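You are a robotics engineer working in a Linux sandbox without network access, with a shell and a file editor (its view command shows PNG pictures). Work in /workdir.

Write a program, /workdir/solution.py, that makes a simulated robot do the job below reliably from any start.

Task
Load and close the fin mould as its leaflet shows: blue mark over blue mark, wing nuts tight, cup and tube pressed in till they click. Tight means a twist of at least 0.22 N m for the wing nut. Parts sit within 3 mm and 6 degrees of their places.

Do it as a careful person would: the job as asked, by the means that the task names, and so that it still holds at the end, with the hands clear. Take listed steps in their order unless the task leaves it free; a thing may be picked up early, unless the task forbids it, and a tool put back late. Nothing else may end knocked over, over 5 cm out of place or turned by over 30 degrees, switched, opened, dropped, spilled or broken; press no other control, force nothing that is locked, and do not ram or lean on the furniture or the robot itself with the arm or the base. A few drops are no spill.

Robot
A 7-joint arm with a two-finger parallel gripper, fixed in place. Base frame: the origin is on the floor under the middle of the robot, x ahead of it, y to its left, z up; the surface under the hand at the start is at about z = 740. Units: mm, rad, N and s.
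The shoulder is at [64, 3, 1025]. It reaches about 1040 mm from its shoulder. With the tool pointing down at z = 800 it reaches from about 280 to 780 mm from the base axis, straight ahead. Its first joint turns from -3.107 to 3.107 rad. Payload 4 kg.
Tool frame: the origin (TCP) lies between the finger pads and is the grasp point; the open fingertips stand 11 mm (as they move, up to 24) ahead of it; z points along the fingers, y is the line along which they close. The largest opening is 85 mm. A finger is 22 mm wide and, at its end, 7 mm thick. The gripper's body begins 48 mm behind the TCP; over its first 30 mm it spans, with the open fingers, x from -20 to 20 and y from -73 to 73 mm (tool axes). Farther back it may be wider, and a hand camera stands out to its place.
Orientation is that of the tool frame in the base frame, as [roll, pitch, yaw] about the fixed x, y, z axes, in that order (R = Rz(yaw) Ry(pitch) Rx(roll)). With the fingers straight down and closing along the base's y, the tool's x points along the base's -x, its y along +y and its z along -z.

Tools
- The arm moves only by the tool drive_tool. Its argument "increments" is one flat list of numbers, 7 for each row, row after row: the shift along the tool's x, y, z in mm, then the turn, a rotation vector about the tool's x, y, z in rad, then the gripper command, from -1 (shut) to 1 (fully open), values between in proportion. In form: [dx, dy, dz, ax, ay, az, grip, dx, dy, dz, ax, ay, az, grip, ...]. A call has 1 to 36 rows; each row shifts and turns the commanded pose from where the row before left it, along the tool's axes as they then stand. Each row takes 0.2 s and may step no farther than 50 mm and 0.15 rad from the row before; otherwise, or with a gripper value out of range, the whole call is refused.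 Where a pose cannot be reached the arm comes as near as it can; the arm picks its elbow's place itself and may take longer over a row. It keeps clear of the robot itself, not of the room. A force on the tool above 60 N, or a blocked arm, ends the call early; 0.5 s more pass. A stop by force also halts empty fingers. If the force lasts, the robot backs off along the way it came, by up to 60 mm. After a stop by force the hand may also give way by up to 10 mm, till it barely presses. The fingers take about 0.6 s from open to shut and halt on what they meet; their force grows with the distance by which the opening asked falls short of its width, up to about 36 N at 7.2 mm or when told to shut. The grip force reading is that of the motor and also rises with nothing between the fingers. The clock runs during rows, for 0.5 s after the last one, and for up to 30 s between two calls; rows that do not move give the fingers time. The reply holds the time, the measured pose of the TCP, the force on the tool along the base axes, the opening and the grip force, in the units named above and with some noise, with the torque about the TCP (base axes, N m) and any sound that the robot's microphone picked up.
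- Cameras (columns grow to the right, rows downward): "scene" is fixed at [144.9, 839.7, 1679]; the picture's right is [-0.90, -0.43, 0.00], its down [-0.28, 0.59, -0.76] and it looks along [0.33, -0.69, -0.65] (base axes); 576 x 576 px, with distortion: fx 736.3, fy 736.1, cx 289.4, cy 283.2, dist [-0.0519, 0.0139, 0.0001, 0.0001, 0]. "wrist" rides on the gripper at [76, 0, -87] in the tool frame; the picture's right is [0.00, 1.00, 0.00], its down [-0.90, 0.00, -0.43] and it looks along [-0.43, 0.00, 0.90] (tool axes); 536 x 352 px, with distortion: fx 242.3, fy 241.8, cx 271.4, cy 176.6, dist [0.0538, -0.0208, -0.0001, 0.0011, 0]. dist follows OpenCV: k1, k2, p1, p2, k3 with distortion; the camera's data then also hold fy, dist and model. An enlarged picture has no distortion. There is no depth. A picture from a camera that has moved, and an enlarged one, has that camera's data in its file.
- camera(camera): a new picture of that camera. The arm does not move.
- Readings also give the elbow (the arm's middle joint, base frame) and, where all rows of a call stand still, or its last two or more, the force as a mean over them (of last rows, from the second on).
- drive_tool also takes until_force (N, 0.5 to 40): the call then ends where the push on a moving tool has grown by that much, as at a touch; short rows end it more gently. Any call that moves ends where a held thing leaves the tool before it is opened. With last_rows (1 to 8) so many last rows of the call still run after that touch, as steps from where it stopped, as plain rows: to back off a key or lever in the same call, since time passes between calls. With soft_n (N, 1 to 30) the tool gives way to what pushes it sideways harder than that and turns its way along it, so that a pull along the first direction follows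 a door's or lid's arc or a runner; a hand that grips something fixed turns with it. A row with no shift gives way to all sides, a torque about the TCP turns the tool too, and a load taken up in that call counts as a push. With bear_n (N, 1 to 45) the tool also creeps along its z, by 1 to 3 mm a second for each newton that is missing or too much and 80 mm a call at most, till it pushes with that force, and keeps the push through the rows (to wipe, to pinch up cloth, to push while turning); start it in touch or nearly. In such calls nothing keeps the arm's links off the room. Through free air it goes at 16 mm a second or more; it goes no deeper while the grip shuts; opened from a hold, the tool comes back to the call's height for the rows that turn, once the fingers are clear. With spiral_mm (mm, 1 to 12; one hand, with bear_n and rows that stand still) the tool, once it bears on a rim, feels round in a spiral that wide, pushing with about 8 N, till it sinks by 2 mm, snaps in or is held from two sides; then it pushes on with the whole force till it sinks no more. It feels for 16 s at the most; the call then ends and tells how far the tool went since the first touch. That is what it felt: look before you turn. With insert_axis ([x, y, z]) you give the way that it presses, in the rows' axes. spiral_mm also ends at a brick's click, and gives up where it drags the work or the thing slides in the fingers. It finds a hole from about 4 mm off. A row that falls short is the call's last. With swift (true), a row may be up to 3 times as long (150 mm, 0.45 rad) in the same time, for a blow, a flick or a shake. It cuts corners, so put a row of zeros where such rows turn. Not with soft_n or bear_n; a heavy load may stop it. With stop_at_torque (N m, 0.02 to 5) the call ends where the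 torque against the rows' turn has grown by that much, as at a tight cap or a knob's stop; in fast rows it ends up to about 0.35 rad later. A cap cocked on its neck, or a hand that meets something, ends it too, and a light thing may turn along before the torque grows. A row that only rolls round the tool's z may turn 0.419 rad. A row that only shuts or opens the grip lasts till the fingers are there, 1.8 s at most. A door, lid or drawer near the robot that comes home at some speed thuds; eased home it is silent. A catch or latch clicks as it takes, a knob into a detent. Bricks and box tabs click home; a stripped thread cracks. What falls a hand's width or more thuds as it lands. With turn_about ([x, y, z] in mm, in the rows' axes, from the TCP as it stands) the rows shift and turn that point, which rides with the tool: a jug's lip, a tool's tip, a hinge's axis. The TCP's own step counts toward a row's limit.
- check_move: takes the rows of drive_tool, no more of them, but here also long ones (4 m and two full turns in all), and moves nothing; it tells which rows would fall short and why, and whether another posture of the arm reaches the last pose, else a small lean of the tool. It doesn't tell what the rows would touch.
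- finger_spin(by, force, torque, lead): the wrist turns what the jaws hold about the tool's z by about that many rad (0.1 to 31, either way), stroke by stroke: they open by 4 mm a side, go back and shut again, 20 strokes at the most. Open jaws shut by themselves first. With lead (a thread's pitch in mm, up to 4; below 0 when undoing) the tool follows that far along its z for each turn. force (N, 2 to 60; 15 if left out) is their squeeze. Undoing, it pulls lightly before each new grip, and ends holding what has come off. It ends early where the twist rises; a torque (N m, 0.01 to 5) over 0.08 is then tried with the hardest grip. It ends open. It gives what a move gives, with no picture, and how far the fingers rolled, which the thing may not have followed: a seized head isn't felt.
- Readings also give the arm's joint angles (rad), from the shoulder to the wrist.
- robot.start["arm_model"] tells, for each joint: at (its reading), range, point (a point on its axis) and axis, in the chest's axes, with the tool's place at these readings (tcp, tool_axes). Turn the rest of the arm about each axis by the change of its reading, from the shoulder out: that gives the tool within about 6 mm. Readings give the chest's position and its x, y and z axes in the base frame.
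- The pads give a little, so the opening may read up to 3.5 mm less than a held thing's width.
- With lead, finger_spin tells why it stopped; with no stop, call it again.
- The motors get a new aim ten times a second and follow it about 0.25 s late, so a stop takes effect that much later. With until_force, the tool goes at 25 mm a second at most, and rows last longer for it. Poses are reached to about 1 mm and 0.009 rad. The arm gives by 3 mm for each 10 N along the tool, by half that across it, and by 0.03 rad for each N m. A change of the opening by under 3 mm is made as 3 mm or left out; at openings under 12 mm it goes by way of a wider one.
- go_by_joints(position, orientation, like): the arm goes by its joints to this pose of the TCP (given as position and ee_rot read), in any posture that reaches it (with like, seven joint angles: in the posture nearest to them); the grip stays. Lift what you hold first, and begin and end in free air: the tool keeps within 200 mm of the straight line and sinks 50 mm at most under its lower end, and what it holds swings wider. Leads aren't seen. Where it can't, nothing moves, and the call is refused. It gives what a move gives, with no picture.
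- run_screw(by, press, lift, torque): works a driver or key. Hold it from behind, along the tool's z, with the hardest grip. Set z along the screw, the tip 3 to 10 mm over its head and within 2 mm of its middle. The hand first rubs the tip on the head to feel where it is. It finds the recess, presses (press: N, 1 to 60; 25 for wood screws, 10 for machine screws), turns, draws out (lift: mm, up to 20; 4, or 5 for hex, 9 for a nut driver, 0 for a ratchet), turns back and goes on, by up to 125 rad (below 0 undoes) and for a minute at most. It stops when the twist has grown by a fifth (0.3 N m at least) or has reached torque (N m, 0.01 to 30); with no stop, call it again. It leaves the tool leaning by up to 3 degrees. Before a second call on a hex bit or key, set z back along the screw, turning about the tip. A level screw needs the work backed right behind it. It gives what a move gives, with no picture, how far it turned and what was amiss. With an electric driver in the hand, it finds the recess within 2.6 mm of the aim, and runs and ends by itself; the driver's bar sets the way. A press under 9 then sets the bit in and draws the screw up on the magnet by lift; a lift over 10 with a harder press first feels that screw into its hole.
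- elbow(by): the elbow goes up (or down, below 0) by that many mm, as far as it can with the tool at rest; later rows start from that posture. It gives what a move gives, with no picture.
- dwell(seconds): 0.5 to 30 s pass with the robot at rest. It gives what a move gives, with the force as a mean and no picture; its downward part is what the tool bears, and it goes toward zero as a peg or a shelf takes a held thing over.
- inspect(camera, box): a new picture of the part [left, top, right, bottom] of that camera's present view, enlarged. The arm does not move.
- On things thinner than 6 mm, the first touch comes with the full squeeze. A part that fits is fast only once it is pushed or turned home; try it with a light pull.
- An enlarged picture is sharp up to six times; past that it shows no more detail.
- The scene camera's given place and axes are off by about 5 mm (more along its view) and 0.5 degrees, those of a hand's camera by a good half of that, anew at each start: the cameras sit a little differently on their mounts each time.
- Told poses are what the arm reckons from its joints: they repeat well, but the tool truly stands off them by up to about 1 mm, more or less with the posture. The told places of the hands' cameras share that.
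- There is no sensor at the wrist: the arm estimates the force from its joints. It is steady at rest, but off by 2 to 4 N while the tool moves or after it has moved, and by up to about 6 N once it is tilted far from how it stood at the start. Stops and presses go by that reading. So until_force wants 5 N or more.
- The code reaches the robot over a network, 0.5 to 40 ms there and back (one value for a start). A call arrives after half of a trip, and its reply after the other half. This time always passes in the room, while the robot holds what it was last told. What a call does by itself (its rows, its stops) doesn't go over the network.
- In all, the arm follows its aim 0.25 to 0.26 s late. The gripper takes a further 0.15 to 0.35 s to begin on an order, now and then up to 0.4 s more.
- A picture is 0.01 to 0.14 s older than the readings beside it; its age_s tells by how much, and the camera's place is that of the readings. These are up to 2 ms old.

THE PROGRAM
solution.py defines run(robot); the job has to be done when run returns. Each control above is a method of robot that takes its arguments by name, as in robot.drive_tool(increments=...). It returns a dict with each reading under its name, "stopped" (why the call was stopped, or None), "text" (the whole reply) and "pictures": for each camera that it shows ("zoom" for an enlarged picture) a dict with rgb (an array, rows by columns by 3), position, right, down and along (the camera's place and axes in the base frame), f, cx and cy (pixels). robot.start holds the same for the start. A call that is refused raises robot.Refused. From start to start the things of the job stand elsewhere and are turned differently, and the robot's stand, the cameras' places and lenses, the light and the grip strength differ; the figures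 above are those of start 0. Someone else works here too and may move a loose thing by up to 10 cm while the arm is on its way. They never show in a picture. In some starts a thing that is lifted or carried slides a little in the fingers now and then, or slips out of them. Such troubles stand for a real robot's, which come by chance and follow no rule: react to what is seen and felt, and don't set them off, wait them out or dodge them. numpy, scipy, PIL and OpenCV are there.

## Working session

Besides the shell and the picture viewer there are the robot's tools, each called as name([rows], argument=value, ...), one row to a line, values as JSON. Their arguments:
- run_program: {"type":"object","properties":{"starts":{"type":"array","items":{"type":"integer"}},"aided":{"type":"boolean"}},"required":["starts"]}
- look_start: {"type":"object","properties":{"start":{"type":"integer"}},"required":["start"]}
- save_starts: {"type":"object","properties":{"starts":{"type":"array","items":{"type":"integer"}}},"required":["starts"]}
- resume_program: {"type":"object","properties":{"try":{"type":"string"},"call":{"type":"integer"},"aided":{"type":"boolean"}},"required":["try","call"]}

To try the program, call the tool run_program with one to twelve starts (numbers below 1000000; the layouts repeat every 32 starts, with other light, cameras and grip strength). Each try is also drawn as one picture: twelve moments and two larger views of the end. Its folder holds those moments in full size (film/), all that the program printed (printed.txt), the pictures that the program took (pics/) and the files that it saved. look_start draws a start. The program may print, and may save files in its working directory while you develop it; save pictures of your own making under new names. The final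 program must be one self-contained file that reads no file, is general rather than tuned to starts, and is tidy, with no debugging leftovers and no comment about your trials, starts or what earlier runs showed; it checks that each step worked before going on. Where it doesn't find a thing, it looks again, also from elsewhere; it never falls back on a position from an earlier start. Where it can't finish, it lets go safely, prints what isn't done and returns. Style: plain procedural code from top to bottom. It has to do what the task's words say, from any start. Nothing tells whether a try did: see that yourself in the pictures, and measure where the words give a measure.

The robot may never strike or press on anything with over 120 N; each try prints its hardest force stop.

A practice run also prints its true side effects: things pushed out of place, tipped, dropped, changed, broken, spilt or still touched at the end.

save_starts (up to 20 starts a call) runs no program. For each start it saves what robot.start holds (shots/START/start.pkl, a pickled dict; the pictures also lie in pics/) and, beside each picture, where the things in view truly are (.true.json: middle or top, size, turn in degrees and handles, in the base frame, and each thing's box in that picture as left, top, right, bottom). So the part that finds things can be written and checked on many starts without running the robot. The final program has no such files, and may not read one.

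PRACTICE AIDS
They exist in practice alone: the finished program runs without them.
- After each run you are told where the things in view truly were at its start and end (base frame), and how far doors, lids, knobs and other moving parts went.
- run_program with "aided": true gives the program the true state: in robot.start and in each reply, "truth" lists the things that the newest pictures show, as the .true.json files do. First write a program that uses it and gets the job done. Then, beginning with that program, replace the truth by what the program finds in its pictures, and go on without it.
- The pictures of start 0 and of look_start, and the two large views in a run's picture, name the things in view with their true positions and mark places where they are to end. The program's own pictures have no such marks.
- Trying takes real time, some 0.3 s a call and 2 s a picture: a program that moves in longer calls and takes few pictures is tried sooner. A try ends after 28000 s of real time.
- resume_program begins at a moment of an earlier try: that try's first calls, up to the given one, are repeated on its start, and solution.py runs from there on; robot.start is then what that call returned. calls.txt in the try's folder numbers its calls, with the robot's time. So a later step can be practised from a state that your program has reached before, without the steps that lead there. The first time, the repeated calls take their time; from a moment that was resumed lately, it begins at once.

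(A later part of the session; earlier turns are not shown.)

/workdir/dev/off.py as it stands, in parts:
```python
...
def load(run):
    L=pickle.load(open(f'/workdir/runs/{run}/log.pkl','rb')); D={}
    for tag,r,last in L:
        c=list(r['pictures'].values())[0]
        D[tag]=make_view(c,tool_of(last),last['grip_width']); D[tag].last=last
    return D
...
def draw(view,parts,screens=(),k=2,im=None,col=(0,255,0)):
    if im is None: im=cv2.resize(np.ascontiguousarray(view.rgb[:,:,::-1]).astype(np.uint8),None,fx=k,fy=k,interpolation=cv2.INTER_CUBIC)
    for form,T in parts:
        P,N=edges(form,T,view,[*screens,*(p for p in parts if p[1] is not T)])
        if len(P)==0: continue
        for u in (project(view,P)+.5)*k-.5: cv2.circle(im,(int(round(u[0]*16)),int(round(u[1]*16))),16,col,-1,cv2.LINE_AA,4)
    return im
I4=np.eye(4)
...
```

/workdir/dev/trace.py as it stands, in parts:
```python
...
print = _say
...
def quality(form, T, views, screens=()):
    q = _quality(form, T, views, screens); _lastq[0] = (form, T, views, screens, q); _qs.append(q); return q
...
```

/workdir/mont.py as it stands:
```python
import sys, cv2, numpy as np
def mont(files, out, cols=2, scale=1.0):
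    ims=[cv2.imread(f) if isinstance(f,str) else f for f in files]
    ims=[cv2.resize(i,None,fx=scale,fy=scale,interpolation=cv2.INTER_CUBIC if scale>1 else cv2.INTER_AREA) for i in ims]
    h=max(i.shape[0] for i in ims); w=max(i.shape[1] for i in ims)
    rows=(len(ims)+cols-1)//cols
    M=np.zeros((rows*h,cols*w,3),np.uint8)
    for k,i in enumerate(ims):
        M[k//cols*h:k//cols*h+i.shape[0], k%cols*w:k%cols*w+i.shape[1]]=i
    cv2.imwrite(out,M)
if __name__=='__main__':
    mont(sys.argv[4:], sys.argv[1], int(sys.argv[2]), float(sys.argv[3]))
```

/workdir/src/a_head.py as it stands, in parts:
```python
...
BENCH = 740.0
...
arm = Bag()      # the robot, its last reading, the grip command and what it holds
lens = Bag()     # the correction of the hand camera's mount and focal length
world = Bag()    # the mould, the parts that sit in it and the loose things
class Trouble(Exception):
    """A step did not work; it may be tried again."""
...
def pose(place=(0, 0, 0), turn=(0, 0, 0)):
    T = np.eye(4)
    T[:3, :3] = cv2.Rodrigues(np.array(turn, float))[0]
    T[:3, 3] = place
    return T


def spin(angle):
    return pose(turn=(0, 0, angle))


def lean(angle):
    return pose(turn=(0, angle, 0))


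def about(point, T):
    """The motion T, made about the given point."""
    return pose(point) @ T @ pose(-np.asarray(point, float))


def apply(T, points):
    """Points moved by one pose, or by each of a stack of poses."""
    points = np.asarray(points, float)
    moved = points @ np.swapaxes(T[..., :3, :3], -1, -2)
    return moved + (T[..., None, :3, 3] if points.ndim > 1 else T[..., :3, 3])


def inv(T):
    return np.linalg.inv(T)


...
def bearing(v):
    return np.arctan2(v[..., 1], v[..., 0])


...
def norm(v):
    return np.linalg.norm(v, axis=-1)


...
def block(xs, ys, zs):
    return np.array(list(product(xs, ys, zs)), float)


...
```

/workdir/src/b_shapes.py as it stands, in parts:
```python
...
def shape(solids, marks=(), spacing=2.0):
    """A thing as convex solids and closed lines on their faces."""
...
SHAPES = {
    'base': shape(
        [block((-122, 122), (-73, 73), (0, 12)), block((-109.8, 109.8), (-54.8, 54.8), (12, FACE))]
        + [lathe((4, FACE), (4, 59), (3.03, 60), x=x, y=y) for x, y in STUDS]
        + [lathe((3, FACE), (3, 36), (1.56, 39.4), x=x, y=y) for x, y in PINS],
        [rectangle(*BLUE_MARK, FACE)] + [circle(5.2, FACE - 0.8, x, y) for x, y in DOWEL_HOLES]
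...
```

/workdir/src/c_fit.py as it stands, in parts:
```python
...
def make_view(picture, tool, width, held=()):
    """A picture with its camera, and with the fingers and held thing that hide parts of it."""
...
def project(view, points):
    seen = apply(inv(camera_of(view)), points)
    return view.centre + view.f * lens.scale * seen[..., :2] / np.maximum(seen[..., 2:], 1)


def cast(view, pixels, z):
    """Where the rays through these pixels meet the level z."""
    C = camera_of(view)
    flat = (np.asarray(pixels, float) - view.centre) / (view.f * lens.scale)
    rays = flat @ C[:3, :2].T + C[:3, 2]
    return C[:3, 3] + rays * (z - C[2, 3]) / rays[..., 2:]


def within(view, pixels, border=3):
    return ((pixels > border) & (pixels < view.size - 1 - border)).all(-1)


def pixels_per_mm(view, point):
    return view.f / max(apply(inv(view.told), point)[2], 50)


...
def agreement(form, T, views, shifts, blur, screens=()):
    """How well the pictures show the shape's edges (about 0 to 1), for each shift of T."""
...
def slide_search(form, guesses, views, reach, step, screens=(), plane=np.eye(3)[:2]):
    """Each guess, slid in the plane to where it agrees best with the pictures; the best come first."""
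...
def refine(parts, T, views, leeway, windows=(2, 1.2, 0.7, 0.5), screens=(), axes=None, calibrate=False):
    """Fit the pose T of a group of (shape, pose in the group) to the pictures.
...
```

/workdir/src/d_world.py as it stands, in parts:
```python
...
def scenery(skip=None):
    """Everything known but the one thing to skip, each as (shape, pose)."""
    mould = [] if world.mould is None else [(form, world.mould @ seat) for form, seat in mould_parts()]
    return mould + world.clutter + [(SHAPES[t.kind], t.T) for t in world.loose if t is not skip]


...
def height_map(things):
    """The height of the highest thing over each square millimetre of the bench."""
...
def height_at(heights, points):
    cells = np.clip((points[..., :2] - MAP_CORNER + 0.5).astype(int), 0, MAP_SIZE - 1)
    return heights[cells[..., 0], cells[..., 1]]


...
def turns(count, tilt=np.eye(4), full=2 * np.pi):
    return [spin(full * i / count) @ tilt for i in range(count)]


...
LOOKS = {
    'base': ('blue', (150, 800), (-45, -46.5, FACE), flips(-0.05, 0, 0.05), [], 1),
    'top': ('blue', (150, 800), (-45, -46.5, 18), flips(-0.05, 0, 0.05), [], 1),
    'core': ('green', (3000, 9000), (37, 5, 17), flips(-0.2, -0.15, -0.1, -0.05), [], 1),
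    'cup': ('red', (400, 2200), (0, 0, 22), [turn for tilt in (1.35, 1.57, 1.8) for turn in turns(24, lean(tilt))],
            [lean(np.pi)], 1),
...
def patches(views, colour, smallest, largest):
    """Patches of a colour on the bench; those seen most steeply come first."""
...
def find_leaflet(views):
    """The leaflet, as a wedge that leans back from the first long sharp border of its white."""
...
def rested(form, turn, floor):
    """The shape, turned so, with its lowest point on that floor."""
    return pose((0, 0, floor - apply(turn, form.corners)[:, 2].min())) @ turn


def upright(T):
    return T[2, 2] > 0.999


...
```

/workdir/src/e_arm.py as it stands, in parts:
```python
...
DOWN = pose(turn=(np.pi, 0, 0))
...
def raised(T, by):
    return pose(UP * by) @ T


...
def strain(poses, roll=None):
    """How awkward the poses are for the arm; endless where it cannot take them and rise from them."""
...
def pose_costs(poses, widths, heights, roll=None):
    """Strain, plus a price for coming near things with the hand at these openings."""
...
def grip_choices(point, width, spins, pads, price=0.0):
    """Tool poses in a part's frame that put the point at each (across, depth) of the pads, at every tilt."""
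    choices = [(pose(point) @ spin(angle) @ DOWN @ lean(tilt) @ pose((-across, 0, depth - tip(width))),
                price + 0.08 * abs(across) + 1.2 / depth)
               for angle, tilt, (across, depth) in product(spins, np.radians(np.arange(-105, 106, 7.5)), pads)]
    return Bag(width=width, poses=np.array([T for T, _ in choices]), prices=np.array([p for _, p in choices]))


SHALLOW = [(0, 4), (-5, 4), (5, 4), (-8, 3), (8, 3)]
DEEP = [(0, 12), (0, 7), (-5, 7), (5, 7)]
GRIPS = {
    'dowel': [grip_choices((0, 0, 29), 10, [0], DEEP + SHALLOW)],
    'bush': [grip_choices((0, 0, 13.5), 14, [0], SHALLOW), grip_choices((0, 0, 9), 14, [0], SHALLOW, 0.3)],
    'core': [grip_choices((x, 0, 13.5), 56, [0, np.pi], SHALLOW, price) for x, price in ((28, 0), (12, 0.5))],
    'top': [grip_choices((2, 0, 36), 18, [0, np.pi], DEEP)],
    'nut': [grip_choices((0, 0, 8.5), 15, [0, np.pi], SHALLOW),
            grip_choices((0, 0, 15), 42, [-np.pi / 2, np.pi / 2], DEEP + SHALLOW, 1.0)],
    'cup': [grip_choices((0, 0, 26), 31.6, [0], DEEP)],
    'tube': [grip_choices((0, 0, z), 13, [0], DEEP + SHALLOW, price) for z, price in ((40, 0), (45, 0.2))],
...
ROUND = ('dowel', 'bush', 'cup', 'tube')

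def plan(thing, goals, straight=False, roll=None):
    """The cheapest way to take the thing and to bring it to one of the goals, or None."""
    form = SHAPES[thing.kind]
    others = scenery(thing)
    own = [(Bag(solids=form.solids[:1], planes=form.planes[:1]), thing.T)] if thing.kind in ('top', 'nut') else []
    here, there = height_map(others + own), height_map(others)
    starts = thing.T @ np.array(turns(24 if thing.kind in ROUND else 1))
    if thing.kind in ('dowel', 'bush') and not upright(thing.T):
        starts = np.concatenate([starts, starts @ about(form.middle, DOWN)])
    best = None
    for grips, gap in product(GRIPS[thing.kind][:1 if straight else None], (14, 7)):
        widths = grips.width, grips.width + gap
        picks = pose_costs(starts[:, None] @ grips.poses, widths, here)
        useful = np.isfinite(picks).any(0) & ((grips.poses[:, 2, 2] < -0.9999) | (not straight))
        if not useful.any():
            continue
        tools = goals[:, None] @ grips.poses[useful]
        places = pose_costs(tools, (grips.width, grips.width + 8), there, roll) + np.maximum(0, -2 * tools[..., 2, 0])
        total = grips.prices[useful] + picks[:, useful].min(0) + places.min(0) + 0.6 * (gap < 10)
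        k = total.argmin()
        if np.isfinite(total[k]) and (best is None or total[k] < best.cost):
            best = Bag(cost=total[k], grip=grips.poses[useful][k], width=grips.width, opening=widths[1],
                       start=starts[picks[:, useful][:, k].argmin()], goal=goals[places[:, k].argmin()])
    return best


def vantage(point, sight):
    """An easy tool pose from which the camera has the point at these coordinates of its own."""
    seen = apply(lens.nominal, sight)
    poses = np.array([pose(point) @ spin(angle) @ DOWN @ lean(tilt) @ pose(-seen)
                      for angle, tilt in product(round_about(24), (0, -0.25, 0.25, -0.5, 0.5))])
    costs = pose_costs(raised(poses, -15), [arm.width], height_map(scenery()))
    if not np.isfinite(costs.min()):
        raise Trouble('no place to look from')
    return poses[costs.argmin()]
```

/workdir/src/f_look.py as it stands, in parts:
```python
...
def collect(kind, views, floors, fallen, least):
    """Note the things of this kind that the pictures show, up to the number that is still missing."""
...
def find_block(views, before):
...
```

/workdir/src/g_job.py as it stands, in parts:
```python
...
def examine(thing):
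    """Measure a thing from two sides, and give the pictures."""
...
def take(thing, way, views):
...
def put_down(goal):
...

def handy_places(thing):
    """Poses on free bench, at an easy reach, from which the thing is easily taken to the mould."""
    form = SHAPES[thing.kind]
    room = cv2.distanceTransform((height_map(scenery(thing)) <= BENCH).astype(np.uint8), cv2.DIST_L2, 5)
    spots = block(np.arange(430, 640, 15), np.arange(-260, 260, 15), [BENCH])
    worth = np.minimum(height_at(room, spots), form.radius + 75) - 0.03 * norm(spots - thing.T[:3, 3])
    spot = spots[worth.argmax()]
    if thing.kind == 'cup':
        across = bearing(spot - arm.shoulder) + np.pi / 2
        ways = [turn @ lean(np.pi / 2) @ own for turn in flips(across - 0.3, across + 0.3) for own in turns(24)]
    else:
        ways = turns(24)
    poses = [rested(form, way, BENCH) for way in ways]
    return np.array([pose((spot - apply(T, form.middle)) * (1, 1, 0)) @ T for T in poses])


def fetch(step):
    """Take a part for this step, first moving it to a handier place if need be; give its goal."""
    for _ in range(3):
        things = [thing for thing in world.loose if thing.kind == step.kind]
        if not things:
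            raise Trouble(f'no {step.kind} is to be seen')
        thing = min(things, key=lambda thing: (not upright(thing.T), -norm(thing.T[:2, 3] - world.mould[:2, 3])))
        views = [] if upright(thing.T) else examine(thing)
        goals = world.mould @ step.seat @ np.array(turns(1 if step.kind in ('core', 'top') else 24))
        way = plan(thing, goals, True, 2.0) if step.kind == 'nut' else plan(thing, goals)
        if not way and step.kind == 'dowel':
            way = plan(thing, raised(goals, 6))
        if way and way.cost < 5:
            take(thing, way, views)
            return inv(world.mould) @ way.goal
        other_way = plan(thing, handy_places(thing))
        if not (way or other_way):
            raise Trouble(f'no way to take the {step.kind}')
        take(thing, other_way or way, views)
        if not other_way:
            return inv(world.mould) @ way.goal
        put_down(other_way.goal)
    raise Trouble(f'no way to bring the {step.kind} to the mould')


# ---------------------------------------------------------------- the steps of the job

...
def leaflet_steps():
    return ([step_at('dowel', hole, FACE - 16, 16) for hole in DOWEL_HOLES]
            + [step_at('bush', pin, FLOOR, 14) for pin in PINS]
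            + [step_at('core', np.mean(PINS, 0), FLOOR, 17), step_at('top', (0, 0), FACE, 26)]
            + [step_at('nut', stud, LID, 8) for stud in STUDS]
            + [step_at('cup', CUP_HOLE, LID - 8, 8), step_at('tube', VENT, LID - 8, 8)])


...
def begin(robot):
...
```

View /workdir/v/a.png

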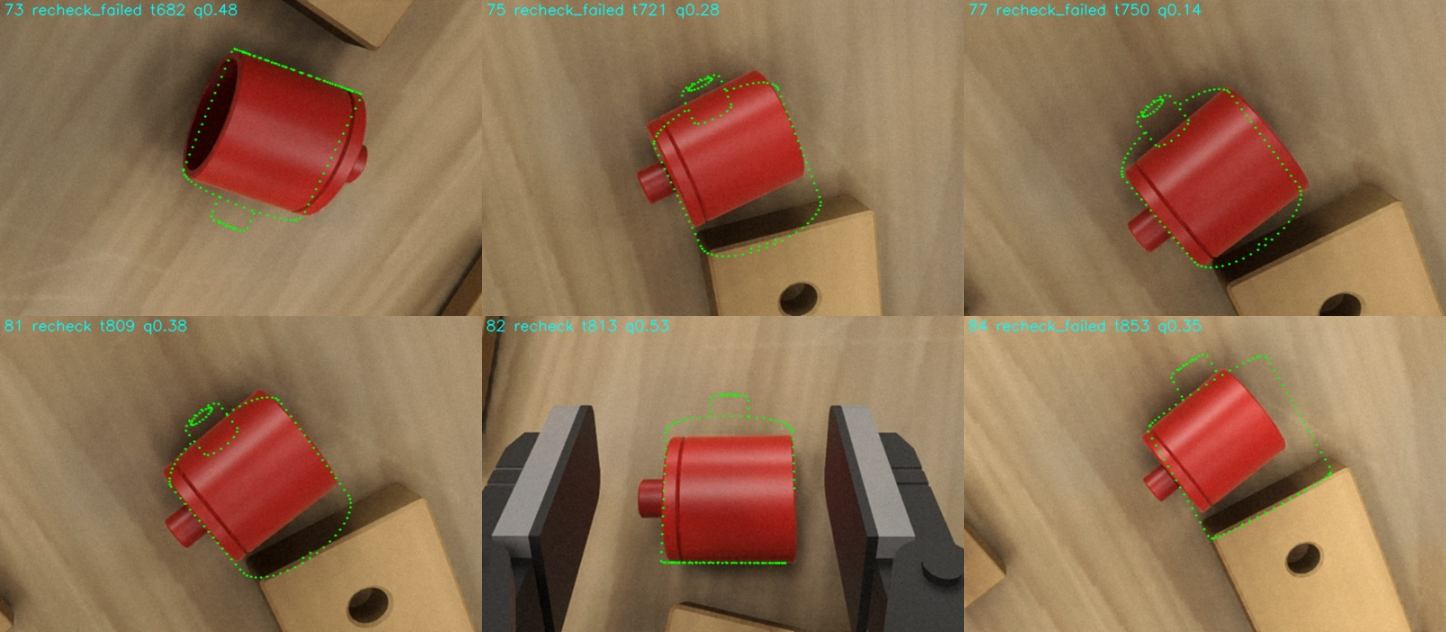

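```bash
cd /workdir && cat >> dev/off.py <<'EOF'
def scans(run):
    S,m,s=pickle.load(open(f'/workdir/runs/{run}/scans.pkl','rb')); lens.mount,lens.scale=m,s; out=[]
    for scan_ in S:
        vs=[]
        for d in scan_:
            T=d['told']; pic=dict(rgb=d['rgb'],right=T[:3,0],down=T[:3,1],along=T[:3,2],position=T[:3,3],f=d['f'],cx=d['centre'][0],cy=d['centre'][1])
            vs.append(make_view(pic,d['tool'],85))
        out.append(vs)
    return out
def sh(v): return f"[{v[0,3]:.0f},{v[1,3]:.0f},{v[2,3]:.0f} h{np.degrees(bearing(v[:3,0])):.0f} z{np.degrees(bearing(v[:3,2])):.0f} t{np.degrees(np.arccos(np.clip(v[2,2],-1,1))):.0f}]"
EOF
cat > dev/t9.py <<'EOF'
from off import *
S=scans('013_start4'); sv=S[0]
world.mould=None; world.loose=[]; world.done=[]; world.clutter=[]
form=SHAPES['cup']
colour, areas, anchor, standing, lying, _ = LOOKS['cup']
for patch in patches(sv,colour,*areas):
    print(patch.place,patch.whole,patch.way)
    guesses=[]
    for way in standing:
        T = rested(form, spin(patch.way) @ way, BENCH)
        point = apply(T, anchor); spot = cast(patch.view, patch.pixel, point[2]); guesses.append(pose(spot - point) @ T)
    middle = apply(guesses[0], form.middle)
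    views = [v for v in sv if within(v, project(v, middle), -0.5 * form.radius * pixels_per_mm(v, middle))]
    views.sort(key=lambda view: norm(middle - view.told[:3, 3]))
    r=slide_search(form,guesses,views[:2],7.5,1.5)
    for T in r[:14]:
        T2=refine([(form,I4)],T,views,(3,3,2,.1,.1,.1),(2.5,1.5,1,.6))
        print('  ',sh(T),agreement(form,T,views[:2],np.zeros((1,3)),.9),sh(T2),quality(form,T2,views))
    break
EOF
cd dev && python3 t9.py
```

```text
[643.602  -5.699 740.   ] False 0.08139922420443584
   [640,22,756 h-85 z-85 t90] [0.719] [638,22,755 h-170 z-77 t90] 0.5444632947379024
   [617,-7,754 h20 z20 t77] [0.674] [616,-8,757 h20 z20 t82] 0.61723576586716
   [616,-9,756 h20 z20 t90] [0.641] [616,-8,757 h-86 z12 t90] 0.7795471811967402
   [649,-20,754 h110 z110 t77] [0.605] [649,-20,753 h103 z110 t73] 0.4511958028219212
   [640,21,765 h95 z-85 t103] [0.575] [640,20,761 h136 z-84 t92] 0.43341352220402707
   [633,21,756 h-70 z-70 t90] [0.691] [637,22,756 h136 z-77 t92] 0.5067389041322762
   [617,-6,754 h5 z5 t77] [0.567] [616,-8,757 h-66 z12 t89] 0.7814785221232506
   [666,0,765 h5 z-175 t103] [0.689] [666,3,764 h4 z-168 t104] 0.5261588851905586
   [633,20,765 h110 z-70 t103] [0.572] [635,20,767 h114 z-73 t106] 0.38676529384240654
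   [661,7,765 h20 z-160 t103] [0.569] [662,5,765 h15 z-161 t106] 0.4486545058351063
   [616,-6,756 h5 z5 t90] [0.557] [616,-8,757 h-99 z12 t91] 0.7737446612434762
   [615,-9,765 h-160 z20 t103] [0.551] [616,-8,757 h-122 z12 t91] 0.7700268319685761
   [640,21,754 h-85 z-85 t77] [0.493] [640,20,752 h-81 z-83 t75] 0.422453722911385
   [658,-1,754 h-175 z-175 t77] [0.535] [659,0,753 h-153 z-171 t77] 0.48109299959860735
```

```bash
cd /workdir && awk '$0 ~ / (59[0-9]|60[0-9]|61[0-9])\.[0-9] s/' runs/013_start4/calls.txt | cut -c1-200 | head -40; head -5 runs/013_start4/calls.txt | cut -c1-200
```

```text
455 592.1 s drive_tool
456 593.2 s drive_tool
457 596.2 s drive_tool
458 597.1 s drive_tool
459 598.8 s drive_tool
460 601.8 s drive_tool
461 603.7 s drive_tool
462 606.6 s drive_tool
463 607.5 s drive_tool
464 608.4 s drive_tool
465 609.7 s drive_tool
466 611.4 s drive_tool
467 613.5 s drive_tool
468 615.5 s drive_tool
469 615.5 s inspect
470 615.5 s inspect
1 0.0 s camera
2 0.9 s drive_tool
3 1.8 s drive_tool
4 14.9 s go_by_joints
5 15.6 s drive_tool
```

```bash
cd /workdir && python3 - <<'EOF'
import json,glob,numpy as np
for s in range(20):
    th={}
    for f in glob.glob(f'shots/{s}/pics/*.true.json'):
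        for t in json.load(open(f))['things']: th[(t['name'],tuple(t['centre']))]=t
    out=[]
    for (n,c),t in th.items():
        if n in('red pouring cup','fin mould','fin mould leaflet','white vent tube') :
            r=np.hypot(c[0]-60,c[1]); az=np.degrees(np.arctan2(c[1],c[0]-60))
            out.append(f"{n.split()[-1]}({c[0]:.0f},{c[1]:.0f} r{r:.0f} y{t['yaw']:.0f}"+(f" rel{(t['yaw']-90-az+180)%360-180:.0f} t{t['tilt']}" if 'cup' in n else '')+')')
    print(s,len(th),*sorted(out))
EOF
```

```text
0 11 cup(636,-188 r606 y77 rel5 t90) mould(557,45 r499 y-9) tube(705,-298 r711 y-90)
1 11 cup(654,-306 r668 y0 rel-63 t90) mould(640,109 r590 y161) tube(708,-177 r672 y-117)
2 11 cup(758,-228 r734 y100 rel28 t90) mould(571,60 r515 y-180) tube(704,-192 r672 y-91)
3 11 cup(518,-210 r504 y22 rel-43 t90) mould(491,72 r437 y-91) tube(618,-208 r596 y-99)
4 14 cup(636,-5 r576 y102 rel12 t90) mould(473,95 r424 y101) tube(655,-148 r613 y-90)
5 13 cup(441,-277 r471 y-145 rel161 t90) mould(660,60 r603 y-97) tube(659,-253 r650 y-87)
6 11 cup(759,-337 r776 y101 rel37 t90) mould(553,96 r502 y-16) tube(740,-223 r716 y-83)
7 12 cup(534,-229 r526 y129 rel65 t90) mould(489,144 r453 y81) tube(678,-95 r625 y-72)
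8 11 cup(679,48 r621 y177 rel83 t90) mould(427,157 r399 y-86) tube(629,-184 r598 y-85)
9 12 cup(720,-144 r676 y-97 rel-175 t90) mould(607,53 r550 y-177) tube(611,-361 r659 y-72)
10 11 cup(579,-122 r533 y-67 rel-144 t90) mould(539,42 r481 y88) tube(668,-130 r622 y-86)
11 11 cup(601,-363 r651 y3 rel-53 t103) mould(502,8 r442 y-88) tube(598,-267 r601 y-93)
12 15 cup(738,-41 r679 y-143 rel130 t90) leaflet(902,-57 r844 y-83) mould(526,65 r471 y-93) tube(715,-172 r677 y-78)
13 12 cup(369,-64 r316 y63 rel-15 t90) mould(520,228 r513 y-15) tube(606,-52 r548 y-90)
14 15 cup(579,-294 r596 y-32 rel-92 t102) leaflet(804,54 r746 y-77) mould(534,74 r480 y-108) tube(605,-198 r580 y-90)
15 16 cup(449,-89 r399 y-65 rel-142 t90) mould(644,105 r593 y-179) tube(707,-259 r697 y-80)
16 13 cup(507,-228 r502 y-174 rel123 t90) mould(623,107 r573 y-165) tube(645,-139 r601 y-86)
17 11 cup(803,-97 r749 y107 rel24 t90) mould(658,129 r612 y-176) tube(731,-182 r695 y-94)
18 12 cup(745,-164 r704 y180 rel103 t90) mould(680,15 r620 y-30) tube(705,-248 r691 y-90)
19 13 cup(539,-191 r516 y51 rel-17 t90) mould(436,122 r395 y75) tube(605,-298 r621 y-90)
```

```bash
cd /workdir && python3 - <<'EOF'
import re
p='src/e_arm.py'; s=open(p).read()
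a=s.index("def plan(thing, goals"); b=s.index("def vantage(")
s=s[:a]+'''def grip_tables(thing, starts, goals, straight):
    """For each sort of grip and opening, the costs of its grips at each start and at each goal."""
    form = SHAPES[thing.kind]
    others = scenery(thing)
    own = [(Bag(solids=form.solids[:1], planes=form.planes[:1]), thing.T)] if thing.kind in ('top', 'nut') else []
    here, there = height_map(others + own), height_map(others)
    for grips in GRIPS[thing.kind][:1 if straight else None]:
        able = np.isfinite(strain(starts[:, None] @ grips.poses)).any(0)
        able &= (grips.poses[:, 2, 2] < -0.9999) | (not straight)
        tools = goals[:, None] @ grips.poses[able]
        places = pose_costs(tools, (grips.width, grips.width + 8), there, 2.0 if straight else None)
        places += grips.prices[able] + np.maximum(0, -2 * tools[..., 2, 0])
        useful = np.isfinite(places).any(0)
        poses = grips.poses[able][useful]
        for gap, price in ((14, 0), (7, 0.6)) if useful.any() else ():
            picks = pose_costs(starts[:, None] @ poses, (grips.width, grips.width + gap), here) + price
            yield Bag(poses=poses, width=grips.width, opening=grips.width + gap, picks=picks, places=places[:, useful])


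def alike(kind, poses, count):
    """The poses, and those that look the same since the part is round or has two like ends."""
    poses = (np.reshape(poses, (-1, 1, 4, 4)) @ np.array(turns(count if kind in ROUND else 1))).reshape(-1, 4, 4)
    if kind in ('dowel', 'bush') and not upright(poses[0]):
        poses = np.concatenate([poses, poses @ about(SHAPES[kind].middle, DOWN)])
    return poses


def plan(thing, goals, straight=False):
    """The cheapest way to take the thing and to bring it to one of the goals.

    straight asks for the fingers along the part's axis, with the wrist wound back for screwing.
    """
    starts = alike(thing.kind, thing.T, 24 if upright(thing.T) else 48)
    best = Bag(cost=np.inf)
    for table in grip_tables(thing, starts, goals, straight):
        total = table.picks.min(0) + table.places.min(0)
        k = total.argmin()
        if total[k] < best.cost:
            best = Bag(cost=total[k], grip=table.poses[k], width=table.width, opening=table.opening,
                       start=starts[table.picks[:, k].argmin()], goal=goals[table.places[:, k].argmin()])
    return best


def handy_places(thing):
    """Poses on free bench at an easy reach. The cup lies there, other things stand."""
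    form = SHAPES[thing.kind]
    room = cv2.distanceTransform((height_map(scenery(thing)) <= BENCH).astype(np.uint8), cv2.DIST_L2, 5)
    spots = block(np.arange(430, 660, 15), np.arange(-260, 330, 15), [BENCH])
    worth = np.minimum(height_at(room, spots), form.radius + 70) - 0.03 * norm(spots - thing.T[:3, 3])
    ways = [rested(form, way, BENCH) for way in turns(12, lean(np.pi / 2 * (thing.kind == 'cup')))]
    poses = []
    for _ in range(4):
        spot = spots[worth.argmax()]
        if height_at(room, spot) > 0.6 * form.radius + 15:
            poses += [pose((spot - apply(T, form.middle)) * (1, 1, 0)) @ T for T in ways]
        worth[norm(spots - spot) < 70] = -np.inf
    return np.array(poses).reshape(-1, 4, 4)


def plan_detour(thing, goals, straight):
    """A way to first put the thing where it is easily taken from; its cost is that of the way on from there."""
    places = handy_places(thing)
    onward = np.full(len(places), np.inf)
    for table in grip_tables(thing, alike(thing.kind, places, 2), goals, straight):
        costs = (table.picks + table.places.min(0)).min(1)
        onward = np.minimum(onward, costs.reshape(len(places), -1).min(1))
    for group in np.array_split(np.argsort(onward + 0.002 * norm(places[:, :3, 3] - thing.T[:3, 3])), 8):
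        group = group[np.isfinite(onward[group])]
        way = plan(thing, alike(thing.kind, places[group], 24)) if len(group) else Bag(cost=np.inf)
        if np.isfinite(way.cost):
            way.cost = onward[group].max()
            return way
    return Bag(cost=np.inf)


'''+s[b:]
s=s.replace("'cup': [grip_choices((0, 0, 26), 31.6, [0], DEEP)],","'cup': [grip_choices((0, 0, 26), 31.6, [0], DEEP + SHALLOW[:1])],")
open(p,'w').write(s)
p='src/g_job.py'; s=open(p).read()
a=s.index("def handy_places("); b=s.index("# ---------------------------------------------------------------- the steps of the job")
s=s[:a]+'''def fetch(step):
    """Take a part for this step, first moving it to a handier place if need be; give its goal."""
    for moves in range(3):
        things = [thing for thing in world.loose if thing.kind == step.kind]
        if not things:
            raise Trouble(f'no {step.kind} is to be seen')
        thing = min(things, key=lambda thing: (not upright(thing.T), -norm(thing.T[:2, 3] - world.mould[:2, 3])))
        views = [] if upright(thing.T) else examine(thing)
        goals = world.mould @ step.seat @ np.array(turns(1 if step.kind in ('core', 'top') else 24))
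        way = plan(thing, goals, step.kind == 'nut')
        if way.cost > 3.5 + moves:
            detour = plan_detour(thing, goals, step.kind == 'nut')
            if detour.cost < way.cost - 0.7:
                take(thing, detour, views)
                put_down(detour.goal)
                continue
        if not np.isfinite(way.cost):
            break
        take(thing, way, views)
        return inv(world.mould) @ way.goal
    raise Trouble(f'no way to bring the {step.kind} to the mould')


'''+s[b:]
open(p,'w').write(s)
EOF
cat > dev/t10.py <<'EOF'
from off import *
import json
st=pickle.load(open('/workdir/shots/0/start.pkl','rb'))
class R:
    start=st
    def camera(self,camera): return st
begin(R()); arm.reply['joint angles'][6]=0.5
KIND={'steel dowel':'dowel','brass bush':'bush','green fin core':'core','mould top':'top','wing nut':'nut','red pouring cup':'cup','white vent tube':'tube'}
def wedge(x,y,yaw):
    w=[(a,b,z) for a,z in ((0,0),(0,8),(125,270),(200,0)) for b in (-225,225)]
    return (shape([np.array(w)]), pose((x,y,BENCH))@spin(yaw)@pose((-100,0,0)))
def build(s,rng=None):
    th={}
    for f in glob.glob(f'/workdir/shots/{s}/pics/*.true.json'):
        for t in json.load(open(f))['things']: th[(t['name'],tuple(t['centre']))]=t
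    world.loose=[]; world.done=[]; world.clutter=[]
    for (n,c),t in th.items():
        yaw=np.radians(t['yaw'])
        if n=='fin mould': world.mould=pose((c[0],c[1],BENCH))@spin(yaw)
        elif n in KIND:
            k=KIND[n]; form=SHAPES[k]
            if rng is not None and k in ('cup','nut'): yaw=rng.uniform(-np.pi,np.pi)
            T=spin(yaw-np.pi/2)@lean(np.pi/2) if k=='cup' else spin(yaw)
            T=rested(form,T,BENCH+10*(k=='tube')); T=pose((np.array(c)-apply(T,form.middle))*(1,1,0))@T
            world.loose.append(Bag(kind=k,T=T))
            if k=='tube': world.loose.append(Bag(kind='block',T=raised(T,-10)@pose((-18,0,0))))
    far=max([apply(t.T,SHAPES[t.kind].corners)[:,0].max() for t in world.loose if abs(t.T[1,3]-50)<240]+[apply(world.mould,SHAPES['base'].corners)[:,0].max()])
    world.clutter=[wedge(far+25+100,50,0)]
def sw(way): return f"c{way.cost:.2f} o{way.opening} {sh(way.start@way.grip)} cam{(way.start@way.grip)[2,0]:.1f} -> {sh(way.goal@way.grip)} cam{(way.goal@way.grip)[2,0]:.1f}" if np.isfinite(way.cost) else 'NONE'
if __name__=='__main__':
  only=sys.argv[1].split(','); rng=np.random.default_rng(int(sys.argv[4])) if len(sys.argv)>4 else None
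  for s in range(int(sys.argv[2]),int(sys.argv[3])):
    build(s,rng)
    for step in leaflet_steps():
        things=[t for t in world.loose if t.kind==step.kind]
        if things:
            th=min(things, key=lambda thing: (not upright(thing.T), -norm(thing.T[:2, 3] - world.mould[:2, 3])))
            if step.kind in only or only==['all']:
                t=time.time(); goals = world.mould @ step.seat @ np.array(turns(1 if step.kind in ('core', 'top') else 24))
                way=plan(th,goals,step.kind=='nut')
                if way.cost>2 or only!=['all']: print(s,step.kind,sh(th.T),sw(way),round(time.time()-t,1))
                if way.cost>3.5:
                    d=plan_detour(th,goals,step.kind=='nut'); print('     detour',sw(d),round(time.time()-t,1))
                    if np.isfinite(d.cost):
                        th.T=d.goal; print('     then',sw(plan(th,goals,step.kind=='nut')))
            world.loose=[t for t in world.loose if t is not th]
        world.done.append(step)
EOF
cd dev && (OMP_NUM_THREADS=1 python3 t10.py cup 0 10 > /tmp/a.txt & OMP_NUM_THREADS=1 python3 t10.py cup 10 20 > /tmp/b.txt; wait; cat /tmp/a.txt /tmp/b.txt)
```

```text
0 cup [617,-184,756 h-13 z-13 t90] NONE 0.0
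     detour c3.84 o45.6 [642,-189,768 h-13 z-124 t180] cam0.0 -> [583,-180,768 h60 z-56 t180] cam0.0 1.2
     then c3.76 o45.6 [590,-168,766 h-120 z-120 t128] cam0.8 -> [496,47,823 h171 z-9 t142] cam-0.6
1 cup [654,-286,756 h-90 z-90 t90] NONE 0.1
     detour c4.37 o45.6 [654,-312,768 h-90 z180 t180] cam0.0 -> [568,-180,768 h60 z-56 t180] cam0.0 1.5
     then c4.23 o45.6 [575,-167,764 h-120 z-120 t120] cam0.9 -> [682,103,824 h161 z-19 t150] cam-0.5
2 cup [738,-231,756 h10 z10 t90] NONE 0.0
     detour c4.41 o45.6 [762,-227,768 h10 z10 t172] cam0.1 -> [580,-159,768 h-90 z-90 t172] cam0.1 0.7
     then c4.28 o45.6 [580,-175,767 h90 z90 t112] cam0.9 -> [632,68,824 h-0 z-180 t158] cam-0.4
3 cup [511,-191,756 h-68 z-68 t90] c2.57 o45.6 [525,-227,768 h-68 z112 t135] cam-0.7 -> [484,134,822 h-91 z-91 t135] cam0.7 0.3
4 cup [616,-9,756 h12 z12 t90] NONE 0.1
     detour c2.53 o45.6 [640,4,774 h12 z-78 t158] cam-0.0 -> [538,-130,776 h-60 z-149 t180] cam0.0 1.5
     then c2.52 o45.6 [544,-140,768 h-60 z120 t135] cam-0.7 -> [493,36,822 h101 z101 t135] cam0.7
5 cup [452,-293,756 h125 z125 t90] c2.48 o45.6 [430,-261,770 h125 z-55 t135] cam-0.7 -> [656,124,824 h-82 z-82 t135] cam0.7 0.3
6 cup [739,-341,756 h11 z11 t90] NONE 0.0
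     detour NONE 2.6
7 cup [518,-242,756 h39 z39 t90] c2.53 o45.6 [548,-218,768 h39 z-141 t135] cam-0.7 -> [487,82,822 h81 z81 t135] cam0.7 0.3
8 cup [678,28,756 h87 z87 t90] c2.83 o45.6 [678,66,772 h81 z-83 t142] cam-0.6 -> [414,222,822 h-86 z-86 t128] cam0.8 0.3
9 cup [740,-146,756 h173 z173 t90] NONE 0.2
     detour c5.92 o45.6 [713,-143,768 h-7 z-7 t172] cam0.1 -> [576,-147,768 h60 z60 t172] cam0.1 1.2
     then c5.17 o45.6 [570,-158,764 h60 z60 t120] cam0.9 -> [650,59,824 h-147 z33 t150] cam-0.5
10 cup [597,-114,756 h-157 z-157 t90] c2.60 o45.6 [561,-131,770 h-164 z30 t135] cam-0.7 -> [545,-22,824 h88 z88 t135] cam0.7 0.6
11 cup [600,-343,756 h-87 z-87 t90] c3.38 o45.6 [597,-377,774 h-81 z61 t153] cam-0.4 -> [492,76,818 h-88 z-88 t112] cam0.9 0.2
12 cup [750,-57,756 h127 z127 t90] c4.13 o45.6 [732,-26,772 h135 z-77 t147] cam-0.5 -> [522,132,820 h-93 z-93 t120] cam0.9 0.4
     detour c2.54 o45.6 [735,-29,774 h-49 z-97 t159] cam0.2 -> [585,-191,775 h30 z30 t165] cam0.3 2.3
     then c2.53 o45.6 [580,-194,768 h-150 z30 t135] cam-0.7 -> [521,127,822 h-93 z-93 t135] cam0.7
13 cup [351,-55,756 h-27 z-27 t90] c2.88 o45.6 [385,-72,768 h-27 z153 t135] cam-0.7 -> [459,239,822 h-30 z-30 t135] cam0.7 0.3
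14 cup [590,-277,756 h-122 z-122 t90] c2.56 o45.6 [570,-309,768 h-122 z58 t135] cam-0.7 -> [545,135,822 h-108 z-108 t135] cam0.7 0.3Traceback (most recent call last):
  File "/workdir/dev/t10.py", line 33, in <module>
    build(s,rng)
    ~~~~~^^^^^^^
  File "/workdir/dev/t10.py", line 18, in build
    yaw=np.radians(t['yaw'])
                   ~^^^^^^^
KeyError: 'yaw'
```

```bash
cd /workdir && sed -i "s/yaw=np.radians(t\['yaw'\])/yaw=np.radians(t.get('yaw',0))/" dev/t10.py && cat > dev/t11.py <<'EOF'
from off import *
cal=pickle.load(open('cal.pkl','rb'))
D=load('012_start6'); lens.mount,lens.scale,world.mould=cal[6]
sv=[v for t,v in D.items() if t.startswith('sv')]
world.loose=[]; world.done=[]; world.clutter=find_leaflet(sv); world.mirages=[]
for k in ('cup','tube'): collect(k,sv,[BENCH+10*(k=='tube')],False,.44)
find_block(sv,[]); print([(t.kind,sh(t.T)) for t in world.loose], sh(world.clutter[0][1]))
c=world.loose[0].T[:3,3]
vs=sorted([v for v in D.values() if within(v,project(v,c),30)],key=lambda v:norm(v.told[:3,3]-c))[:2]
cv2.imwrite('../v/a.png',np.hstack([draw(v,[(SHAPES[t.kind],t.T) for t in world.loose],k=1.5) for v in vs]))
EOF
cd dev && python3 t11.py
```

```text
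[('cup', '[739,-340,756 h-80 z11 t90]'), ('tube', '[741,-223,750 h-21 z108 t0]'), ('block', '[738,-203,740 h-84 z87 t0]')] [879,-40,740 h-3 z0 t0]
```

View /workdir/v/a.png

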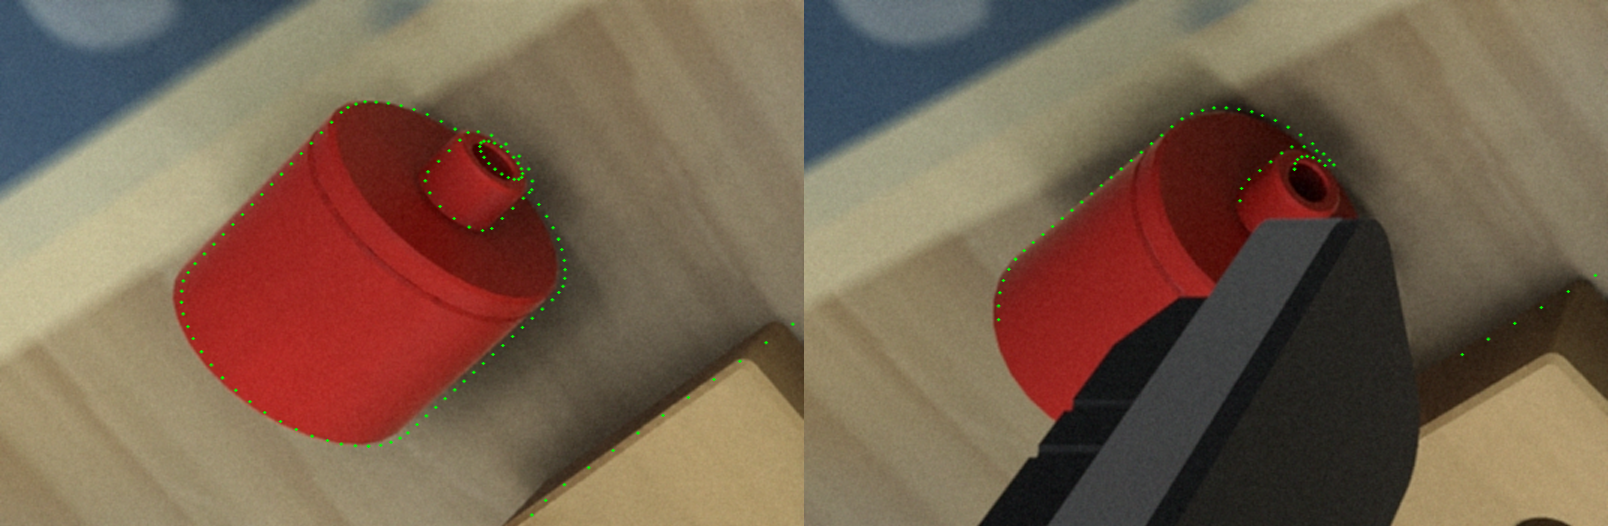

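```bash
cd /workdir && sed -i "s/for gap, price in ((14, 0), (7, 0.6)) if useful.any() else ():/for gap, price in ((14, 0), (7, 0.6), (3, 1.5)) if useful.any() else ():/; s/np.maximum(0, -2 \* tools\[..., 2, 0\])/np.maximum(0, -0.6 * tools[..., 2, 0])/" src/e_arm.py && cd dev && (OMP_NUM_THREADS=1 python3 t10.py cup 0 10 > /tmp/a.txt & OMP_NUM_THREADS=1 python3 t10.py cup 10 20 > /tmp/b.txt; wait; cat /tmp/a.txt /tmp/b.txt)
```

```text
0 cup [617,-184,756 h-13 z-13 t90] NONE 0.0
     detour c2.99 o45.6 [642,-189,768 h-13 z-124 t180] cam0.0 -> [583,-180,768 h60 z-56 t180] cam0.0 1.0
     then c2.91 o45.6 [590,-168,766 h-120 z-120 t128] cam0.8 -> [496,47,823 h171 z-9 t142] cam-0.6
1 cup [654,-286,756 h-90 z-90 t90] NONE 0.0
     detour c3.51 o45.6 [654,-312,768 h-90 z180 t180] cam0.0 -> [568,-180,768 h60 z-56 t180] cam0.0 1.1
     then c3.39 o45.6 [575,-168,766 h-120 z-120 t128] cam0.8 -> [680,104,823 h161 z-19 t142] cam-0.6
2 cup [738,-231,756 h10 z10 t90] NONE 0.0
     detour c3.88 o45.6 [762,-227,768 h10 z10 t172] cam0.1 -> [580,-159,768 h-90 z-90 t172] cam0.1 0.6
     then c3.74 o45.6 [580,-175,767 h90 z90 t112] cam0.9 -> [632,68,824 h-0 z-180 t158] cam-0.4
3 cup [511,-191,756 h-68 z-68 t90] c2.57 o45.6 [525,-227,768 h-68 z112 t135] cam-0.7 -> [484,134,822 h-91 z-91 t135] cam0.7 0.3
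4 cup [616,-9,756 h12 z12 t90] NONE 0.1
     detour c2.53 o45.6 [640,4,774 h12 z-78 t158] cam-0.0 -> [538,-130,776 h-60 z-149 t180] cam0.0 1.6
     then c2.52 o45.6 [544,-140,768 h-60 z120 t135] cam-0.7 -> [493,36,822 h101 z101 t135] cam0.7
5 cup [452,-293,756 h125 z125 t90] c2.48 o45.6 [430,-261,770 h125 z-55 t135] cam-0.7 -> [656,124,824 h-82 z-82 t135] cam0.7 0.3
6 cup [739,-341,756 h11 z11 t90] NONE 0.0
     detour c2.83 o34.6 [760,-335,772 h13 z-15 t163] cam0.3 -> [611,-259,772 h60 z60 t165] cam0.3 1.0
     then c2.79 o45.6 [619,-245,768 h-120 z-120 t135] cam0.7 -> [491,105,822 h164 z-16 t135] cam-0.7
7 cup [518,-242,756 h39 z39 t90] c2.53 o45.6 [548,-218,768 h39 z-141 t135] cam-0.7 -> [487,82,822 h81 z81 t135] cam0.7 0.3
8 cup [678,28,756 h87 z87 t90] c2.83 o45.6 [678,66,772 h81 z-83 t142] cam-0.6 -> [414,222,822 h-86 z-86 t128] cam0.8 0.3
9 cup [740,-146,756 h173 z173 t90] NONE 0.2
     detour c5.38 o45.6 [713,-143,768 h-7 z-7 t172] cam0.1 -> [576,-147,768 h60 z60 t172] cam0.1 1.2
     then c4.47 o45.6 [570,-158,764 h60 z60 t120] cam0.9 -> [650,59,824 h-147 z33 t150] cam-0.5
10 cup [597,-114,756 h-157 z-157 t90] c2.60 o45.6 [561,-131,770 h-164 z30 t135] cam-0.7 -> [545,-22,824 h88 z88 t135] cam0.7 0.5
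11 cup [600,-343,756 h-87 z-87 t90] c3.38 o45.6 [597,-377,774 h-81 z61 t153] cam-0.4 -> [492,76,818 h-88 z-88 t112] cam0.9 0.2
12 cup [750,-57,756 h127 z127 t90] c4.13 o45.6 [732,-26,772 h135 z-77 t147] cam-0.5 -> [522,132,820 h-93 z-93 t120] cam0.9 0.4
     detour c2.54 o45.6 [735,-29,774 h-49 z-97 t159] cam0.2 -> [585,-191,775 h30 z30 t165] cam0.3 2.0
     then c2.53 o45.6 [580,-194,768 h-150 z30 t135] cam-0.7 -> [521,127,822 h-93 z-93 t135] cam0.7
13 cup [351,-55,756 h-27 z-27 t90] c2.88 o45.6 [385,-72,768 h-27 z153 t135] cam-0.7 -> [459,239,822 h-30 z-30 t135] cam0.7 0.3
14 cup [590,-277,756 h-122 z-122 t90] c2.56 o45.6 [570,-309,768 h-122 z58 t135] cam-0.7 -> [545,135,822 h-108 z-108 t135] cam0.7 0.3
15 cup [467,-81,756 h-155 z-155 t90] NONE 0.1
     detour NONE 0.3
16 cup [509,-248,756 h96 z96 t90] NONE 0.1
     detour c4.41 o45.6 [506,-222,768 h-84 z6 t180] cam-0.0 -> [502,-250,768 h60 z150 t180] cam-0.0 1.4
     then c4.35 o45.6 [495,-263,764 h60 z60 t120] cam0.9 -> [663,122,824 h-135 z45 t150] cam-0.5
17 cup [784,-103,756 h17 z17 t90] NONE 0.0
     detour c4.51 o45.6 [806,-96,767 h17 z17 t165] cam0.3 -> [611,-182,767 h60 z60 t165] cam0.3 0.6
     then c4.44 o45.6 [620,-167,764 h-120 z-120 t120] cam0.9 -> [700,136,824 h-146 z34 t150] cam-0.5
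18 cup [745,-184,756 h90 z90 t90] NONE 0.2
     detour NONE 5.0
19 cup [523,-178,756 h-39 z-39 t90] NONE 0.1
     detour c3.00 o45.6 [544,-195,768 h-39 z-132 t180] cam0.0 -> [538,-90,768 h60 z-56 t180] cam0.0 1.3
     then c2.97 o45.6 [544,-80,768 h-120 z-120 t135] cam0.7 -> [428,60,822 h-105 z75 t135] cam-0.7
```

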